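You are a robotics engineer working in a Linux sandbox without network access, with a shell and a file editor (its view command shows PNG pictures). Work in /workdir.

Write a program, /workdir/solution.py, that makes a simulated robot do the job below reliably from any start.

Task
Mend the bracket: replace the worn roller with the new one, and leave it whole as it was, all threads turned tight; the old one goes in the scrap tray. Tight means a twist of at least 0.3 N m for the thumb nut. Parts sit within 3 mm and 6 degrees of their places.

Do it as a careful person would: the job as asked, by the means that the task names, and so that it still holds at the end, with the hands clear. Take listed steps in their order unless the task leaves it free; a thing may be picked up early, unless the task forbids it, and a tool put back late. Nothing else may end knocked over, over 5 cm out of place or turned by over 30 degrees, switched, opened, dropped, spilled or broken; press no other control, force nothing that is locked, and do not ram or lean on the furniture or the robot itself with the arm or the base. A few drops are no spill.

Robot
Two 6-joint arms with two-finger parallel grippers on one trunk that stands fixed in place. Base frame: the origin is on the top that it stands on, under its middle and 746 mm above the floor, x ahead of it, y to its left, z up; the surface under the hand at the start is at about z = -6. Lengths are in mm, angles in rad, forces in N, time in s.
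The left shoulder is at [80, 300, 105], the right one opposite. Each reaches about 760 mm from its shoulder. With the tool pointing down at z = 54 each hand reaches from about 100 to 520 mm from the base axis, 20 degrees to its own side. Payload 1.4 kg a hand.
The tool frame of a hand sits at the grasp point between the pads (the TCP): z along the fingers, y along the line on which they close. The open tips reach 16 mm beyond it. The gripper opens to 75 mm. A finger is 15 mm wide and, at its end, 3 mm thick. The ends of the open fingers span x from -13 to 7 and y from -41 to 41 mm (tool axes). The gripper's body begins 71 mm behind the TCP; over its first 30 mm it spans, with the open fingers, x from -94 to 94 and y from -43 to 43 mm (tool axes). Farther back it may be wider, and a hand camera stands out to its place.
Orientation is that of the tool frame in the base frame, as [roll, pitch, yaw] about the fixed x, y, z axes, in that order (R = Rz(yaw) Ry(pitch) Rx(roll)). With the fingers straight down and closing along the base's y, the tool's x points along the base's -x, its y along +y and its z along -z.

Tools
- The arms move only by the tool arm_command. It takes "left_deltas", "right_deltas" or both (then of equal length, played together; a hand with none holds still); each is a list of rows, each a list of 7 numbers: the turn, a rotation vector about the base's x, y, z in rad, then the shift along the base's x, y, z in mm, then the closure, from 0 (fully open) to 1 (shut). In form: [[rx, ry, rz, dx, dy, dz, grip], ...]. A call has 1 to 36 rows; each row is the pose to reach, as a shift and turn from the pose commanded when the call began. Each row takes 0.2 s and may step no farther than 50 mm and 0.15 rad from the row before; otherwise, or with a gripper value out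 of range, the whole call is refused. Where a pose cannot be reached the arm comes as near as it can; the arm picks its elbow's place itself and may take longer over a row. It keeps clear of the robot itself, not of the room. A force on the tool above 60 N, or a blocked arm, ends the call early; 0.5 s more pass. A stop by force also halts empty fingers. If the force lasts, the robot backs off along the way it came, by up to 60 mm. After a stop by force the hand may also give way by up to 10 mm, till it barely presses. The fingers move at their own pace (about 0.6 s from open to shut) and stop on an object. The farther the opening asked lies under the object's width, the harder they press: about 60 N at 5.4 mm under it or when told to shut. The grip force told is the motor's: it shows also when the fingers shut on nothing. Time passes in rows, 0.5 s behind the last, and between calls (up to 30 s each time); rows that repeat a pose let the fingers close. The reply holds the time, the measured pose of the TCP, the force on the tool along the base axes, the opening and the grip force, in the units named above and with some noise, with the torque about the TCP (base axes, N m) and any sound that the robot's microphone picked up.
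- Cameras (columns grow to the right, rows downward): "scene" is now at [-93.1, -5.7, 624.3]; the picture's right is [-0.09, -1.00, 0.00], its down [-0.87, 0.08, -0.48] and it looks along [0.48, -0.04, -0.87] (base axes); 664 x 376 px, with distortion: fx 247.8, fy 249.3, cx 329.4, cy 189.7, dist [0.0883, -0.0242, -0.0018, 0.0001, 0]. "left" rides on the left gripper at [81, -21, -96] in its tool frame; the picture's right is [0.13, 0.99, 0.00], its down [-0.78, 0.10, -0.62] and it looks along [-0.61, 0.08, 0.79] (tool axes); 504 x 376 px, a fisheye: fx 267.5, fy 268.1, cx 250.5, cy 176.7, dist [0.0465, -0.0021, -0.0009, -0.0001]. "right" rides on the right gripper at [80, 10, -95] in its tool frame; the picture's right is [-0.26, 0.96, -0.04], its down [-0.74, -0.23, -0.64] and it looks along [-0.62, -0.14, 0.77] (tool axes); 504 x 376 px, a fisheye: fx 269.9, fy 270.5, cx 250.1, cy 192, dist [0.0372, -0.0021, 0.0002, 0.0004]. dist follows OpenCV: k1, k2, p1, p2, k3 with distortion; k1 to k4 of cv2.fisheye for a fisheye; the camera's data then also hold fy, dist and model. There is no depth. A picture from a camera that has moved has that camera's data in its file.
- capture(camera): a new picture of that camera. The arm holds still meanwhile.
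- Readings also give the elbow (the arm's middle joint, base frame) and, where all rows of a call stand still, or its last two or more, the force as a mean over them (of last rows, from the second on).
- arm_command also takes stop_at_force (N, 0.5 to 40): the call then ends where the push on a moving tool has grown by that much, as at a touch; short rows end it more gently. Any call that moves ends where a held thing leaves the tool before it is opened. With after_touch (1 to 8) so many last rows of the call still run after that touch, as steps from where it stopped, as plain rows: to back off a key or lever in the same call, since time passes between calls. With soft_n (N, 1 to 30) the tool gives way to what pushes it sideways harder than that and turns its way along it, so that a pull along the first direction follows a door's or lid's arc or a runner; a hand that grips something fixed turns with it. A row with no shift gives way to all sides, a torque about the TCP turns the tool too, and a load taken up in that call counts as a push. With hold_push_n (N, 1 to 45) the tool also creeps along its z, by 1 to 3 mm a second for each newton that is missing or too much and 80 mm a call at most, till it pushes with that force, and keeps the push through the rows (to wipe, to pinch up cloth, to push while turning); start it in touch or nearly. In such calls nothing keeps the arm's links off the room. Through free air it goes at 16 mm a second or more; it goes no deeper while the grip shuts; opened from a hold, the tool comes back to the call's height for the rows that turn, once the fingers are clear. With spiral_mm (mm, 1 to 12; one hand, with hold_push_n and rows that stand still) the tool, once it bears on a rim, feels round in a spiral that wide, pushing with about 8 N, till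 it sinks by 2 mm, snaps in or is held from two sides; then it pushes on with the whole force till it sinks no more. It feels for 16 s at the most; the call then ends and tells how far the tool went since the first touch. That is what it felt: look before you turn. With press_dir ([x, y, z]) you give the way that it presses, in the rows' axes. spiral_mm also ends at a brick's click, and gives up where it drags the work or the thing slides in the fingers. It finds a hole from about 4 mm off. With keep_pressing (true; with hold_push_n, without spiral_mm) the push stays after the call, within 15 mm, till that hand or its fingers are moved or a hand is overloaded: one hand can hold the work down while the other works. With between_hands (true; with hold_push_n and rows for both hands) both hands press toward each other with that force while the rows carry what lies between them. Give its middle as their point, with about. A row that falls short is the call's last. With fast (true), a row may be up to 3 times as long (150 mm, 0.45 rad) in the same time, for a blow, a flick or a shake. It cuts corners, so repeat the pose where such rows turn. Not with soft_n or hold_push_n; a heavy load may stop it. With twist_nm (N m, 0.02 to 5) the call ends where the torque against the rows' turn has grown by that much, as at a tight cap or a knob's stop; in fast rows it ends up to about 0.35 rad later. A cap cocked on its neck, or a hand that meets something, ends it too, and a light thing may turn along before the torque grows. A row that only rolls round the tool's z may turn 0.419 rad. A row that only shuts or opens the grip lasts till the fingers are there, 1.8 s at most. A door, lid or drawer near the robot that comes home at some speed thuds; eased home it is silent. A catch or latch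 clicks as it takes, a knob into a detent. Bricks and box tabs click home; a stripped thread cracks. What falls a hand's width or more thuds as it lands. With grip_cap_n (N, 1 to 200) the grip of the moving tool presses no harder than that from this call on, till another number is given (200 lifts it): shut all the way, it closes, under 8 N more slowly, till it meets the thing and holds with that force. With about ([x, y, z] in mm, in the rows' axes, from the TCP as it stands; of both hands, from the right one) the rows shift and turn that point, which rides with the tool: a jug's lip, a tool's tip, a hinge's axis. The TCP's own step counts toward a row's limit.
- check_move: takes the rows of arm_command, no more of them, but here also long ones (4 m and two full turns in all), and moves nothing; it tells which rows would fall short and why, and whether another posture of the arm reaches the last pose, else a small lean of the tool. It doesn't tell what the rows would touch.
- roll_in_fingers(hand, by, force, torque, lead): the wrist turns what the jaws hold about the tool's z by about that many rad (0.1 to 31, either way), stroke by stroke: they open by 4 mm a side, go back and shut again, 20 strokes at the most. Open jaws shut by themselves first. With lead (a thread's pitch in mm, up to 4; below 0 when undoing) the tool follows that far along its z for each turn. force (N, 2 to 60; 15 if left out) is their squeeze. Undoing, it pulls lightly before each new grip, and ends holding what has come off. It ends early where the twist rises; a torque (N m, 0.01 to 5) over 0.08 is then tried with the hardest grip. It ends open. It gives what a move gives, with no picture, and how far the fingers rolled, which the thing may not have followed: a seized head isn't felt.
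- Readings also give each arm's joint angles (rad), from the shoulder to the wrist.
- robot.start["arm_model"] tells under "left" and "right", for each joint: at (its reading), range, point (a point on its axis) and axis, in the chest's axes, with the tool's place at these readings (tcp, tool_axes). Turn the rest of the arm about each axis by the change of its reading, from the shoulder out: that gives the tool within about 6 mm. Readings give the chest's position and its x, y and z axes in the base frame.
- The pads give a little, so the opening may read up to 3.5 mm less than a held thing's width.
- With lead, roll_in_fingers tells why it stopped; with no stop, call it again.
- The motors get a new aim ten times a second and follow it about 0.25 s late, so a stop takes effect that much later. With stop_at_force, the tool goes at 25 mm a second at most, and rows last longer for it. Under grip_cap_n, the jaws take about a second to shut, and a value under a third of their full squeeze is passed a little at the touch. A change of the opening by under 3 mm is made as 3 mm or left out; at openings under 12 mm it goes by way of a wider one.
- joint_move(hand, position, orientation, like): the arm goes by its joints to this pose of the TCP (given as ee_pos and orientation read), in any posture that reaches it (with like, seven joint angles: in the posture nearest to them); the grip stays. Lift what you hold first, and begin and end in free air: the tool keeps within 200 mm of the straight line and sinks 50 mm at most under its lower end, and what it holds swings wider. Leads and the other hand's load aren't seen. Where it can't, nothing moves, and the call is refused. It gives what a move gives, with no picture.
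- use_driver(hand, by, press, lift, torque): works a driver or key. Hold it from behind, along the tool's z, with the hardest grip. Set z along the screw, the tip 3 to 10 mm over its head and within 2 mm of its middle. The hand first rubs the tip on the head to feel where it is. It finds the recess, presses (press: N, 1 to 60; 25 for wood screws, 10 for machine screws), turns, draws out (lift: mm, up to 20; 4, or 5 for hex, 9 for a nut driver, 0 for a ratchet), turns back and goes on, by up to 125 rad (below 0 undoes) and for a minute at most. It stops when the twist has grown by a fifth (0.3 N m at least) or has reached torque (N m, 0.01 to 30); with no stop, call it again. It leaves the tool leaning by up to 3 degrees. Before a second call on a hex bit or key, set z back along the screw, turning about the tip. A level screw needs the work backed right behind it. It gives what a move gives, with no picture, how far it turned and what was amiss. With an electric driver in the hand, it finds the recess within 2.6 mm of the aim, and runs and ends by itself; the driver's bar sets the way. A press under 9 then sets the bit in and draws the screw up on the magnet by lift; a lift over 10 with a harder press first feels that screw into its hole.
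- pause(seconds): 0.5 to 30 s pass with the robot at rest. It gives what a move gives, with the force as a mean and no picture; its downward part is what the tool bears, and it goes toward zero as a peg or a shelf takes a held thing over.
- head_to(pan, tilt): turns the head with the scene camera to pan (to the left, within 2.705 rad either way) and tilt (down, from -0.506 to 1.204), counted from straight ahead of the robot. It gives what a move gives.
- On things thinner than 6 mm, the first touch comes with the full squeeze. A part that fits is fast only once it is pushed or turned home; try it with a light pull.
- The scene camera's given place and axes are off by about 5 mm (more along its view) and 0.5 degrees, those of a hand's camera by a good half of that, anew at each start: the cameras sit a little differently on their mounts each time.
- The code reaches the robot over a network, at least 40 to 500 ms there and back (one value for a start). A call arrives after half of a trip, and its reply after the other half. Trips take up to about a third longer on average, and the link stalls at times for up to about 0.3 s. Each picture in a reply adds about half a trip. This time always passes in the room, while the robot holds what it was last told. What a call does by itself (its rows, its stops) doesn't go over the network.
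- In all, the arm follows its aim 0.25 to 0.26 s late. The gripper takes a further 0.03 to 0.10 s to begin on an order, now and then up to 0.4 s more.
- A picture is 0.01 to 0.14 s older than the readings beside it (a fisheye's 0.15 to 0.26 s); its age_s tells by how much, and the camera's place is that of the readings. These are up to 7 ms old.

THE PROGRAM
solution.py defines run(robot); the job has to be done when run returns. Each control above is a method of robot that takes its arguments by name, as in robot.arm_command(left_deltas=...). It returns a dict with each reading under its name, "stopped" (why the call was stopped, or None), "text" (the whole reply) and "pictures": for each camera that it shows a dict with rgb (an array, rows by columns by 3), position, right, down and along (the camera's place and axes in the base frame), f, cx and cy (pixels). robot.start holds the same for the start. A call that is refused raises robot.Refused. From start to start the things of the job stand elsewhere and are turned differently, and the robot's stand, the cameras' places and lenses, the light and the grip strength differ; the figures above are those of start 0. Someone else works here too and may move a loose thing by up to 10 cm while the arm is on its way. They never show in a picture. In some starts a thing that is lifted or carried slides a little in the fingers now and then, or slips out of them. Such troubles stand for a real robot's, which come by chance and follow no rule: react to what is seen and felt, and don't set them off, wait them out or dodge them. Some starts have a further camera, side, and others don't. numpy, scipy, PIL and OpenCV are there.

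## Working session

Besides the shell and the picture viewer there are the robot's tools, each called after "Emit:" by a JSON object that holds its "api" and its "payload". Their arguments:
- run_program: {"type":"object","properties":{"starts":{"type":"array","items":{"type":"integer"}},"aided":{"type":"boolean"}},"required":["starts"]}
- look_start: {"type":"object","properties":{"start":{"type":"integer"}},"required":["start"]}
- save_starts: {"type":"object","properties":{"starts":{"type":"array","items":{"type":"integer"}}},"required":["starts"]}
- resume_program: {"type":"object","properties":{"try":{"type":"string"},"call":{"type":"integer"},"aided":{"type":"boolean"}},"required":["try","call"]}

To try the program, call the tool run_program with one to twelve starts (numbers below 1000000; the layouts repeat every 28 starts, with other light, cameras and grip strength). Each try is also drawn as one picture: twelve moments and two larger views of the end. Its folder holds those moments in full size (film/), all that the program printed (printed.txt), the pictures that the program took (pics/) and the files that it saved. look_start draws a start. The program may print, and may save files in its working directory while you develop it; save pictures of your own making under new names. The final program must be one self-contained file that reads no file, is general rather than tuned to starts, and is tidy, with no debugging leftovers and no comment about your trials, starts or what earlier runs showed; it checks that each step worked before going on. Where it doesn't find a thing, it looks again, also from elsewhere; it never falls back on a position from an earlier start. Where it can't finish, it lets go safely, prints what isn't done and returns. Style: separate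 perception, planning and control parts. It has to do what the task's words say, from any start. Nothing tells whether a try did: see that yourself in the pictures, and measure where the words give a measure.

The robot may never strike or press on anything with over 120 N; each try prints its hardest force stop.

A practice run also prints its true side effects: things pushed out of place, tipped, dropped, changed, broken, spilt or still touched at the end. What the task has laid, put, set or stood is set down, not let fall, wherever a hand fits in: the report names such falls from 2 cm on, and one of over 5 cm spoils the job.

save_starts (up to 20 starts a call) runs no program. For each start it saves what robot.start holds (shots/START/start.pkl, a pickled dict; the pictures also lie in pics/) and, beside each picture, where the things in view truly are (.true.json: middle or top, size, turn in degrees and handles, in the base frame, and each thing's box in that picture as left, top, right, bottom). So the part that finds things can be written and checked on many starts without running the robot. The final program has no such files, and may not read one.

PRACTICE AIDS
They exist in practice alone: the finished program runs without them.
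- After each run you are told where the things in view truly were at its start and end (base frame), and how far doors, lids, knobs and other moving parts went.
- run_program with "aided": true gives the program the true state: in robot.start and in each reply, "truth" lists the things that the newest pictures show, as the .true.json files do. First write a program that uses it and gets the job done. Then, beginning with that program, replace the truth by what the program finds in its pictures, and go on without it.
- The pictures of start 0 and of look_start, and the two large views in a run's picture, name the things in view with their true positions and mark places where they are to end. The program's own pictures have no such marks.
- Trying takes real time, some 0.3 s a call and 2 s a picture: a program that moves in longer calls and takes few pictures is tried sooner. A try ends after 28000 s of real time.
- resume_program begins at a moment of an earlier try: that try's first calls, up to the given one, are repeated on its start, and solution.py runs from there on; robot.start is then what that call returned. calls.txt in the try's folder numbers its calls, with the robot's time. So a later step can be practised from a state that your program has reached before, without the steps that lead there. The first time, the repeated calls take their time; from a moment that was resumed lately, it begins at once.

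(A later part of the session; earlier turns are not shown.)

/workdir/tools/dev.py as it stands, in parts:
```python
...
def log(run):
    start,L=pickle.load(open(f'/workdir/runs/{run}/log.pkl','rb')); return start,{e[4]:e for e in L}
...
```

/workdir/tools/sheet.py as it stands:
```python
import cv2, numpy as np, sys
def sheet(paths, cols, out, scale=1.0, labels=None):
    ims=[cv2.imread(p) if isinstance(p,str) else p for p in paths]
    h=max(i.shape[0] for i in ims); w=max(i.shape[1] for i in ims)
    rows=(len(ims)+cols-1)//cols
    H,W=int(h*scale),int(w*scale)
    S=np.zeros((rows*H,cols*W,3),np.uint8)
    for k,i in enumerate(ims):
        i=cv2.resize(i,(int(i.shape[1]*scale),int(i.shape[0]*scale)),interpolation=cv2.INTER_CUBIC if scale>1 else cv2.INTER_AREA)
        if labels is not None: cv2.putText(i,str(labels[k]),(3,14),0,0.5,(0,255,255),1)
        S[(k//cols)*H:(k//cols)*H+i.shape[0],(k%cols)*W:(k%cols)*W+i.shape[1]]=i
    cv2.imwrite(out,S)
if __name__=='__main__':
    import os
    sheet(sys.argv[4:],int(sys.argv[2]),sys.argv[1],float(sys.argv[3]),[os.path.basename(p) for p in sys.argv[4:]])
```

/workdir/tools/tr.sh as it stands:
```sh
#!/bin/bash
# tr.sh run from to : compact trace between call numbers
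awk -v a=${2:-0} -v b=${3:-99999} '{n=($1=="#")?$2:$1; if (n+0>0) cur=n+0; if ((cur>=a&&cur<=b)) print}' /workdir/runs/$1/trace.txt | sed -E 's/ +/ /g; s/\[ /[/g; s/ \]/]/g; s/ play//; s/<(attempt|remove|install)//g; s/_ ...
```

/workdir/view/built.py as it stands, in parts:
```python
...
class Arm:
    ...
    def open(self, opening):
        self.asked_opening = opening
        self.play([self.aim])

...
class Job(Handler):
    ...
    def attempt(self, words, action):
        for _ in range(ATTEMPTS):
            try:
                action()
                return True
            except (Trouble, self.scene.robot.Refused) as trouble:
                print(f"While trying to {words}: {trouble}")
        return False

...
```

Emit:
{"api": "resume_program", "payload": {"try": "023_start60", "call": 556, "aided": true}}

```text
start 60: the program ran to its end; ended at 872 s after 1 calls; force stops 0; side effects: none; picture: runs/026_start60/film.png
truly, at the start (base frame, mm): bracket plate middle [274.0, -145.0, 51.0], turned -50.0 degrees; new roller middle [273.0, -332.0, 10.0], turned 176.0 degrees; roller middle [332.0, -214.0, 33.0], turned -50.0 degrees; axle brace middle [274.0, -145.0, 73.0], turned -50.0 degrees; idler arm middle [242.0, -107.0, 90.0], turned -50.0 degrees; damping bush middle [332.0, -214.0, 86.0], turned -50.0 degrees; retaining ring middle [216.0, -75.0, 49.0], turned -50.0 degrees; retaining ring middle [332.0, -214.0, 49.0], turned -50.0 degrees; thumb nut middle [216.0, -75.0, 99.0], turned -50.0 degrees; thumb nut middle [332.0, -214.0, 100.0], turned -50.0 degrees; worn roller middle [216.0, -75.0, 33.0], turned -50.0 degrees; scrap top [452.0, 222.0, 3.0], turned -96.0 degrees; scrap tray middle [452.0, 222.0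, 13.0], turned -96.0 degrees; leaflet middle [634.0, -85.0, 128.0], turned -90.0 degrees
truly, at the end (base frame, mm): bracket plate middle [274.0, -145.0, 51.0], turned -50.0 degrees; new roller middle [217.0, -75.0, 33.0], turned -120.0 degrees; roller middle [332.0, -214.0, 33.0], turned -50.0 degrees; nylon spacer middle [171.0, -472.0, 4.0], turned -178.0 degrees; nylon spacer middle [332.0, -214.0, 58.0], turned -50.0 degrees; axle brace middle [279.0, -494.0, 7.0], turned -165.0 degrees; damping bush middle [231.0, -388.0, 3.0], turned -135.0 degrees; damping bush middle [279.0, -412.0, 3.0], turned -109.0 degrees; retaining ring middle [216.0, -76.0, 48.0], turned -62.0 degrees; retaining ring middle [332.0, -214.0, 49.0], turned -50.0 degrees; thumb nut middle [353.0, -339.0, 8.0], turned 0.0 degrees; thumb nut middle [339.0, -399.0, 8.0], turned 9.0 degrees; worn roller middle [459.0, 222.0, 14.0], turned 39.0 degrees; scrap top [452.0, 222.0, 3.0], turned -96.0 degrees; scrap tray middle [452.0, 222.0, 13.0], turned -96.0 degrees; leaflet middle [634.0, -85.0, 128.0], turned -90.0 degrees
{'name': 'new roller', 'centre': [217.0, -75.0, 33.0], 'size': [53.0, 53.0, 23.0], 'yaw': -120.0, 'tilt': 0, 'foot_top_z': [22.0, 44.0]}
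{'name': 'roller', 'centre': [332.0, -214.0, 33.0], 'size': [53.0, 53.0, 23.0], 'yaw': -50.0, 'tilt': 0, 'foot_top_z': [22.0, 44.0]}
{'name': 'retaining ring', 'centre': [216.0, -76.0, 48.0], 'size': [28.0, 28.0, 8.0], 'yaw': -62.0, 'tilt': 180, 'foot_top_z': [44.0, 52.0]}
{'name': 'retaining ring', 'centre': [332.0, -214.0, 49.0], 'size': [28.0, 28.0, 8.0], 'yaw': -50.0, 'tilt': 0, 'foot_top_z': [45.0, 52.0]}
{'name': 'worn roller', 'centre': [459.0, 222.0, 14.0], 'size': [53.0, 53.0, 23.0], 'yaw': 39.0, 'tilt': 0, 'foot_top_z': [3.0, 26.0]}
[{'name': 'retaining ring', 'centre': [216.0, -76.0, 48.0], 'size': [28.0, 28.0, 8.0], 'yaw': -62.0, 'tilt': 180, 'foot_top_z': [44.0, 52.0]}, {'name': 'retaining ring', 'centre': [332.0, -214.0, 49.0], 'size': [28.0, 28.0, 8.0], 'yaw': -50.0, 'tilt': 0, 'foot_top_z': [45.0, 52.0]}]
```

```bash
cd /workdir; for r in 57 59 62 67 68; do echo "--- $r"; grep -n -E "^(While|DROP|Not done)" runs/023_start$r/trace.txt | while IFS=: read l rest; do n=$(head -$l runs/023_start$r/trace.txt | awk '$1+0>0{n=$1} END{print n}'); echo "$n $rest" | sed 's/While trying to //' | cut -c1-120; done; done; cat tools/t_disc.py; grep -n "^FINGER" -B1 -A22 src/*.py | cut -d- -f3- | cut -c1-150
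```

```text
--- 57
240 DROP 1 thumb nut [ 142. -146.  177.]
243 take off the thumb nut: the thumb nut slipped out of the fingers
377 take off the thumb nut: the thumb nut can't be found
478 take off the thumb nut: the thumb nut can't be found
579 take off the thumb nut: the thumb nut can't be found
682 take off the thumb nut: the thumb nut can't be found
785 take off the thumb nut: the thumb nut can't be found
888 take off the thumb nut: the thumb nut can't be found
989 take off the thumb nut: the thumb nut can't be found
989 Not done: take off the thumb nut; take off the bush; take off the bush; take off the idler arm; take off the axle br
--- 59
261 DROP 3 bush [  83. -156.  133.]
264 take off the bush: the bush slipped out of the fingers
287 take off the bush: something is in the right hand's way
351 take off the axle brace: the axle brace slipped out of the fingers
391 take off the axle brace: the axle brace isn't where it was seen
466 DROP 7 retaining ring [-18. -92. 162.]
469 take off the retaining ring: the retaining ring slipped out of the fingers
559 DROP 9 new roller [ 50. -72. 141.]
562 fit the new roller: the new roller slipped out of the fingers
647 fit the new roller: the new roller can't be found
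735 fit the new roller: the new roller can't be found
813 fit the new roller: the new roller can't be found
901 fit the new roller: the new roller can't be found
982 fit the new roller: the new roller can't be found
1063 fit the new roller: the new roller can't be found
1151 fit the new roller: the new roller can't be found
1151 Not done: fit the new roller; fit the retaining ring; fit the spacer; fit the axle brace; fit the idler arm; fit th
--- 62
324 DROP 6 spacer [ 10. -26. 135.]
327 take off the spacer: the spacer slipped out of the fingers
414 take off the spacer: the spacer can't be found
573 take off the spacer: the spacer isn't where it was seen
669 take off the spacer: the spacer can't be found
767 take off the spacer: the spacer can't be found
844 take off the spacer: the spacer isn't where it was seen
936 take off the spacer: the spacer can't be found
1111 take off the spacer: the spacer can't be found
1111 Not done: take off the spacer; take off the retaining ring; scrap the worn roller; fit the new roller; fit the reta
--- 67
35 take off the thumb nut: the hands would be in each other's way
290 DROP 1 thumb nut [116. -48. 149.]
293 take off the thumb nut: the thumb nut slipped out of the fingers
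336 take off the thumb nut: the thumb nut isn't where it was seen
460 DROP 6 spacer [  8. -99. 137.]
463 take off the spacer: the spacer slipped out of the fingers
636 DROP 10 retaining ring [ 30. -88. 133.]
639 fit the retaining ring: the retaining ring slipped out of the fingers
701 DROP 11 spacer [ 60. -98. 134.]
704 fit the spacer: the spacer slipped out of the fingers
912 DROP 16 thumb nut [ 166. -154.  138.]
915 fit the thumb nut: the thumb nut slipped out of the fingers
1064 fit the thumb nut: the thumb nut isn't on its seat
1108 fit the thumb nut: the thumb nut isn't on its seat
1202 fit the thumb nut: the thumb nut can't be found
1245 fit the thumb nut: the thumb nut isn't on its seat
1350 fit the thumb nut: the thumb nut can't be found
1453 fit the thumb nut: the thumb nut can't be found
1557 fit the thumb nut: the thumb nut can't be found
1557 Not done: fit the thumb nut; fit the thumb nut; take the hands clear
--- 68
107 DROP 0 thumb nut [ 16. -51. 161.]
110 take off the thumb nut: the thumb nut slipped out of the fingers
279 DROP 3 bush [127. -35. 134.]
282 take off the bush: the bush slipped out of the fingers
313 take off the bush: the bush didn't stay where it was put
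409 take off the bush: the bush can't be found
531 take off the bush: the bush can't be found
662 take off the bush: the bush can't be found
766 take off the bush: the bush can't be found
890 take off the bush: the bush can't be found
1008 take off the bush: the bush can't be found
1008 Not done: take off the bush; take off the idler arm; take off the axle brace; take off the spacer; take off the ret
"t_disc.py run:n:name[:step] ... hints and best fit"
import sys,os,time,re; sys.path.insert(0,'/workdir/tools')
from dev import *
m=load(); from built import *
ims=[];cache={}
for a in sys.argv[1:]:
    run,n,name,*k=a.split(':'); n=int(n)
    if run not in cache: cache[run]=log(run)
    s,L=cache[run]; j=state(m,run,int(k[0]) if k else 8); sc=j.scene; w=sc.parts[WORN_ROLLER,j.post]
    if not k: w.rise=None
    ph=at_pic(m,j,L,n); part=[p for p in sc.parts.values() if name in p.name and not p.seated][0]; was=part.pose; part.pose=None
    H=list(sc.hints(part,ph)); res=[]
    for h in H[:4]: res.append([round(float(max(f[0] for fall in falls for f in sc.fits(part,ph,h,fall))),2) for falls in ([None],part.kind.falls)])
    ok=sc.spot(part,ph); pose=part.pose; print(a,len(H),res,None if pose is None else pose[:3,3],None if was is None else was[:3,3])
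    im=draw(ph,None if pose is None else ph.edges([(part.kind.solids,pose)],sc.size)[0],z=1,rot=False)
    for k,h in enumerate(H): cv2.circle(im,tuple(int(x) for x in h[0]),4+2*k,(0,0,255),1)
    if was is not None: cv2.circle(im,tuple(int(x) for x in ph.pixels(was[:3,3])),22,(255,0,0),1)
    ims.append(cv2.rotate(im,cv2.ROTATE_180))
sheet(ims,3,'/workdir/view/a.png',1.0,sys.argv[1:])
# Cross sections of a finger in the tool frame: rear and front x, inner and outer y from its pad, z.
0.09, 2.76, 15.95), (-30.1, 5.93, 1.11, 7.6, -10.77),
                   (-59.7, 6.13, 2.65, 21.65, -45.0), (-76.0, 6.2, 3.0, 29.0, -62.0), (-80.0, 6.2, 3.0, 29.0, -75.0)])
PALM = np.array([(x, y, z) for x in (-90, 8) for y in (-70, 70) for z in (-68, -130)], float)


def hand_pieces(opening):
    """The corners of convex pieces that cover the gripper, in the tool frame."""
    def piece(cuts, side):
        return np.array([(x, side * (opening / 2 + y), cut[4]) for cut in cuts for x in cut[:2] for y in cut[2:4]])
    return [PALM] + [piece(cuts, side) for cuts in (FINGER[:2], FINGER[1:]) for side in (1, -1)]


def finger_outline(opening):
    """Points and tangents on the outline that the open fingers show to their camera."""
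    points, tangents = [], []
    for side in (1, -1):
        def corner(cut, x, y):
            return np.array([FINGER[cut, x], side * (opening / 2 + FINGER[cut, y]), FINGER[cut, 4]])
        rear = corner(0, 0, 2)
        chain = [rear + 0.8 * (corner(2, 0, 2) - rear), rear, corner(0, 1, 2), corner(0, 1, 3),
                 corner(1, 1, 3), corner(2, 1, 3)]
        for start, end, count in zip(chain, chain[1:], (24, 4, 1, 12, 20)):
            points += [start + (end - start) * (k + 1) / (count + 1) for k in range(count)]
```

```bash
cd /workdir; cat src/f_overhead.py; cat > tools/caps.py <<'E'
"caps.py run from to: capture numbers"
import sys; sys.path.insert(0,'/workdir/tools')
from dev import *
s,L=log(sys.argv[1]); print(' '.join(f"{n}{e[1]['camera'][0]}" for n,e in L.items() if e[0]=='capture' and int(sys.argv[2])<=n<=int(sys.argv[3])))
E
python tools/caps.py 023_start57 240 300; python tools/caps.py 023_start59 560 600; python tools/caps.py 023_start62 325 360;  python tools/caps.py 023_start68 280 345; grep "spot" runs/023_start57/trace.txt | sed -n 3,30p | tr '\n' ';' | sed 's/spot thumb nut//g'
```

```text
# ======================================================================================
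# Perception: the table seen from above
# ======================================================================================

CELL = 3.0
GRID = np.stack(np.meshgrid(np.arange(-120, 780, CELL), np.arange(-750, 750, CELL), [0.0], indexing="ij"), -1)[:, :, 0]


def at_cells(chart, points):
    cells = ((points - GRID[0, 0])[..., :2] / CELL).round().astype(int).clip(0, np.array(chart.shape[:2]) - 1)
    return chart[cells[..., 0], cells[..., 1]]


class Blob:
    """A patch of one colour: how strong it is, its middle, its long side's bearing and its extent."""

    def __init__(self, strength, points):
        middle, extent, degrees = cv2.minAreaRect(points[:, :2].astype(np.float32))
        self.strength, self.middle = strength, np.r_[middle, 0.0]
        self.yaw = np.radians(degrees + 90 * (extent[1] > extent[0]))
        self.width, self.length = np.sort(extent) + CELL

    def likeness(self, solid):
        ratios = np.array([self.length, self.width]) / (2 * (solid.radius + solid.core))
        return np.sqrt(self.strength) * np.minimum(ratios, 1 / ratios).prod()


class Overhead:
    """The logarithmic colours of a photo, laid out on a level plane."""

    def __init__(self, photo, level):
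        points = GRID + UP * level
        sight = points - photo.camera[:3, 3]
        self.seen = photo.shows(points) & (-sight[..., 2] > 0.36 * norm(sight, axis=-1))
        self.seen &= sight @ photo.camera[:3, 2] > 0.56 * norm(sight, axis=-1)
        rgb = cv2.remap(photo.rgb, photo.pixels(points).astype(np.float32), None, cv2.INTER_LINEAR)
        self.colours = np.log(rgb + 12)

    def smooth(self, chart, width):
        seen = self.seen.astype(np.float32)
        total, weight = (cv2.GaussianBlur(image, (0, 0), width / CELL) for image in (chart * seen, seen))
        return total / (weight + 1e-6)

    def plain(self, sample, steepest):
        """The cells that form one even surface with most of the sample cells, shadows of a soft slope aside."""
        sample = sample & self.seen
        if sample.sum() < 100:
            return np.zeros_like(self.seen)
        change = self.colours - np.median(self.colours[sample], axis=0)
        change = np.array([self.smooth(change[..., k], 2.5) for k in range(3)])
        light = change.mean(0)
        slope = norm(np.gradient(change, CELL, axis=(1, 2)), axis=0).max(0)
        even = self.seen & (norm(change - light, axis=0) < 0.16) & (np.abs(light) < 0.8) & (slope < steepest)
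        labels = ndimage.label(ndimage.binary_opening(even, iterations=2))[0]
        return (labels > 0) & (np.bincount(labels[sample], minlength=labels.max() + 1) > 0.06 * sample.sum())[labels]

    def blobs(self, colour, width, count, where=True):
        """The patches, of about this width, that stand out most by a colour from what is round them."""
        seen, signal = self.seen & where, self.colours @ np.float32(colour)
        signal = np.where(self.seen, self.smooth(signal, 2), self.smooth(signal, 2 * width))
        around = cv2.medianBlur((128 + 24 * (signal - np.median(signal[self.seen]))).clip(0, 255).astype(np.uint8),
                                2 * int(2 * width / CELL) + 1)
        signal = ndimage.grey_closing(signal - np.median(signal[self.seen]), 5) - (around - 127.5) / 24
        merit, found = self.smooth(np.maximum(signal, 0) * seen, width / 4) * seen, []
        while len(found) < count and merit.max() > 0.12:
            peak = np.unravel_index(merit.argmax(), merit.shape)
            distance = norm(GRID - GRID[peak], axis=-1)
            strong = (signal > 0.55 * merit[peak]) | (distance < width / 3)
            labels = ndimage.label(seen & strong & (distance < 260))[0]
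            patch = labels == labels[peak]
            found.append(Blob(merit[peak], GRID[patch]))
            merit[ndimage.binary_dilation(patch, iterations=3) | (distance < width)] = 0
        return found


def bracket_guesses(photo):
    """Poses of the bracket that pairs of nut-like patches suggest."""
    nuts = [blob for blob in Overhead(photo, 106).blobs(NUT.colour, NUT.width, 8) if blob.length < 70]
    return [flat_pose(*(a.middle + b.middle)[:2] / 2, bearing(b.middle - a.middle))
            for a in nuts for b in nuts if abs(norm(b.middle - a.middle) - 1.92 * POST_X) < 25]


def find_tray(photo):
    """The pose of the scrap tray, if the photo shows all of it."""
    for blob in Overhead(photo, TRAY_HEIGHT / 2).blobs(RED, 80, 3):
        if 95 < blob.width < 160 and 115 < blob.length < 185 and blob.strength > 0.3:
            return flat_pose(*blob.middle[:2], blob.yaw)
    return None


248r 251r 254r 257r 259r 267r 269r 275r 279r 281r 285r 289r 292r 295r 296s 300l
565r 568r 571r 572s 576l 579l 582l 583s 587r 590r 593r 596r 598r 600r
329r 332r 335r 338r 339s 343l 346l 349l 350s 354r 357r 360r
284r 287r 290r 292r 302r 305r 307r 313r 317r 320r 323r 324s 327r 330r 333r 335r 338r 343r
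 248  False ; 251  False ; 254  True [ 277.  -242.    14.5]; 257  True [ 276.6 -241.1   13.7]; 259  True [ 275.1 -242.2   13.5]; 275  True [ 277.4 -222.3   14. ]; 279  True [ 277.  -218.6   14.5]; 281  True [ 281.7 -244.    18.1]; 285  False ; 289  False ; 292  False ; 295  False ; 296  False ; 300  False ; 303  False ; 306  False ; 309  False ; 312  False ; 315  False ; 318  False ; 321  False ; 324  False ; 327  False ; 329  False ; 331  False ; 333  False ; 334  False ; 337  False ;
```

```bash
cd /workdir; W=150 tools/tr.sh 023_start57 252 286 | grep -v 'fit<fits' | cut -c1-150; python tools/t_disc.py 023_start57:{248,254,275,281,285,289}:nut:1 2>&1 | tail -8
```

```text
 253 [travel<_dropping<look_from] r tips [153.1 -153.6 150.6] F [0.2, 0.4, 0.4] Tz -0.02 g 0.1 o 75.0
 254 spot thumb nut True [277. -242. 14.5]
 256 [travel<_dropping<pick_up] r tips [100.5 -103.6 89.7] F [-0.1, -0.3, 0.9] Tz 0.0 g 0.1 o 75.0
 257 match [fit<refit] n=62 q=0.85 [1. -0.8 -0.1 -2.9 -0.2 2.2]
 257 spot thumb nut True [276.6 -241.1 13.7]
 258 [move<pick_up<fetch] r tips [99.4 -104.6 38.9] F [0.7, -0.4, 0.7] Tz 0.06 g 0.1 o 54.3
 259 match [fit<refit] n=62 q=0.88 [1.2 1.3 -0. -1. 0. -0.5]
 259 spot thumb nut True [275.1 -242.2 13.5]
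 260 [move<pick_up<fetch] r tips [101.1 -106.3 38.] F [0.7, 0.1, 0.2] Tz 0.0 g 0.1 o 42.3
 261 [move<pick_up<fetch] r tips [101.3 -105.6 11.4] F [0.0, 0.0, 1.1] Tz 0.02 g 0.1 o 42.3
 262 [shut<grip<pick_up] r tips [100.1 -107.1 9.8] F [0.8, 0.4, 0.8] Tz 0.02 g 15.8 o 26.2
 263 [move<pick_up<fetch] r tips [100.6 -106.7 30.4] F [-1.5, -0.1, -0.9] Tz -0.02 g 16.0 o 26.2 part [110.6 -114.1 35.1]
 266 [travel<_dropping<lay_aside] r tips [103.4 -105.8 147.7] F [-1.3, -0.7, -1.1] Tz 0.02 g 16.0 o 26.2 part [91.3 -103.1 152.2]
 268 [move<set_down<lay_aside] r tips [104.2 -105.6 30.] F [-0.4, 0.1, 0.5] Tz 0.01 g 16.2 o 26.2 part [92.1 -102.9 34.6]
 269 match [gauge<set_down] n=39 q=0.87 [0.8 0.1 -0.3 0. -0.3 -0.]
 269 gauge True r tips [104.5 -106. 29.9] F [-0.4, 0.1, 0.5] Tz 0.01 g 16.2 o 26.2 part [92. -103.3 35.2]
 270 [move<set_down<lay_aside] r tips [103.4 -106. 17.2] F [0.0, -0.1, 0.3] Tz 0.01 g 15.5 o 26.2 part [90.9 -103.3 22.4]
 271 [move<set_down<lay_aside] r tips [104.4 -105.1 9.3] F [0.1, 0.7, 5.2] Tz 0.0 g 16.0 o 26.2 part [91.9 -102.3 14.6]
 272 [move<set_down<lay_aside] r tips [104. -105. 9.4] F [-1.2, -0.7, 1.7] Tz -0.01 g 16.1 o 26.2 part [91.5 -102.3 14.7]
 273 [open<let_go<release] r tips [104.9 -106.8 7.5] F [0.6, -0.3, 0.3] Tz 0.01 g 0.0 o 41.2
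 274 [move<set_down<lay_aside] r tips [104.5 -106.2 53.1] F [-0.6, 0.0, -1.3] Tz 0.0 g 0.1 o 41.2
 275 match [fit<refit] n=62 q=0.89 [0. 0.7 0.3 -0.3 0.1 -1.8]
 275 spot thumb nut True [277.4 -222.3 14.]
 277 [move<travel<_dropping] r tips [105.1 -105.8 137.2] F [0.0, 0.0, -0.7] Tz 0.0 g 0.1 o 41.2
 278 [travel<_dropping<pick_up] r tips [103.5 -106.1 87.9] F [0.1, 1.5, 0.8] Tz 0.02 g 0.2 o 75.0
 279 match [fit<refit] n=62 q=0.95 [-3.5 -1.5 0.2 -0.8 1.1 0.9]
 279 spot thumb nut True [277. -218.6 14.5]
 280 [move<pick_up<fetch] r tips [99.8 -103. 38.9] F [0.2, -0.7, -1.8] Tz 0.01 g 0.1 o 45.0
 281 match [fit<refit] n=62 q=0.79 [-0.9 -0.9 0.8 0.3 -1.6 0.6]
 281 spot thumb nut True [281.7 -244. 18.1]
 283 [move<travel<_dropping] r tips [101.9 -103.7 139.3] F [2.3, -0.6, 0.9] Tz -0.04 g 0.0 o 42.0
 284 [travel<_dropping<pick_up] r tips [104.3 -105.5 90.7] F [0.1, -1.4, -0.2] Tz 0.01 g 0.1 o 75.0
 285 match [fit<refit] n=62 q=0.57 [-0.1 0.1 -0.3 1.2 -0.5 3.3]
 285 spot thumb nut False 
023_start57:248:nut:1 2 [[1.0, 0.79], [0.32, 0.7]] [ 326.62 -293.75   -1.85] [ 324.64 -294.08   -0.67]
023_start57:254:nut:1 2 [[1.0, 0.81], [0.0, 0.94]] [ 326.13 -294.19   -2.19] [ 324.64 -294.08   -0.67]
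023_start57:275:nut:1 3 [[0.98, -0.06], [0.24, 0.83], [0.0, -0.06]] [ 324.15 -294.9     1.74] [ 324.64 -294.08   -0.67]
023_start57:281:nut:1 3 [[0.25, 0.88], [0.84, 0.35], [0.3, 0.86]] [ 282.19 -244.33   17.83] [ 324.64 -294.08   -0.67]
023_start57:285:nut:1 2 [[0.45, 0.67], [1.0, 0.64]] [ 324.29 -297.63   -1.04] [ 324.64 -294.08   -0.67]
023_start57:289:nut:1 4 [[1.0, 0.77], [0.27, 0.94], [0.0, -0.06], [0.22, 0.33]] [ 326.33 -294.5    -1.95] [ 324.64 -294.08   -0.67]
```

View /workdir/view/a.png

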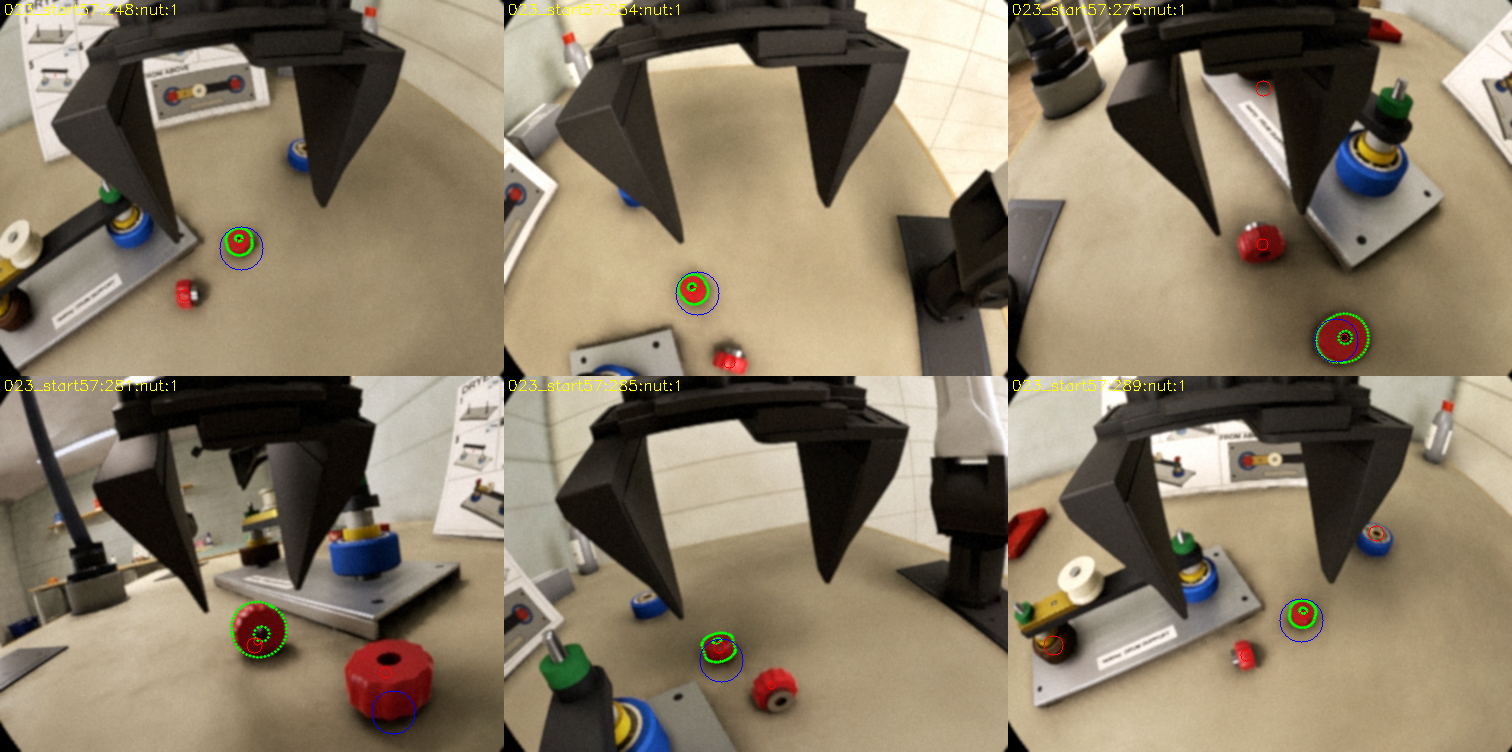

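```bash
cd /workdir; python - <<'E'
s=open('tools/t_disc.py').read()
s=s.replace("part=[p for p in sc.parts.values() if name in p.name and not p.seated][0]; was=part.pose; part.pose=None",
"part=[p for p in sc.parts.values() if name.rstrip('AB') in p.name and (p.post==(95 if name[-1]=='B' else -95) if name[-1] in 'AB' else not p.seated)][0]; was=part.pose; part.pose=part.rise=None")
s=s.replace("ims.append(cv2.rotate(im,cv2.ROTATE_180))","ims.append(cv2.rotate(im,cv2.ROTATE_180))")
open('tools/t_disc.py','w').write(s)
E
python tools/caps.py 023_start57 377 420;  python tools/t_disc.py 023_start57:{248,289,292}:nutB:1 023_start59:{565,568,571}:new:9 023_start62:{332,335,338}:spacerA:6 023_start68:{284,313,317}:bushB:3 2>&1 | tail -12
```

```text
377s 380r 383r 386r 390r 393r 396r 397s 401l 404l 407l 410l 413l 416l 419r
023_start57:248:nutB:1 1 [[0.32, 0.7]] None None
023_start57:289:nutB:1 3 [[0.27, 0.94], [0.0, -0.06], [0.22, 0.33]] [ 283.64 -245.04   14.53] None
023_start57:292:nutB:1 3 [[0.36, 0.68], [0.0, -0.06], [0.0, 0.24]] None None
023_start59:565:new:9 1 [[0.0, -0.06]] None [ 445.26 -404.43    0.52]
023_start59:568:new:9 1 [[0.0, -0.06]] None [ 445.26 -404.43    0.52]
023_start59:571:new:9 1 [[0.0, -0.06]] None [ 445.26 -404.43    0.52]
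023_start62:332:spacerA:6 3 [[0.0, -0.06], [0.0, 0.38], [0.0, -0.06]] None None
023_start62:335:spacerA:6 4 [[0.31, 0.36], [0.22, 0.18], [0.0, -0.06], [0.0, -0.06]] None None
023_start62:338:spacerA:6 3 [[0.22, 0.24], [0.0, 0.27], [0.0, -0.06]] None None
023_start68:284:bushB:3 0 [] None None
023_start68:313:bushB:3 2 [[0.28, 0.32], [0.0, -0.06]] None None
023_start68:317:bushB:3 0 [] None None
```

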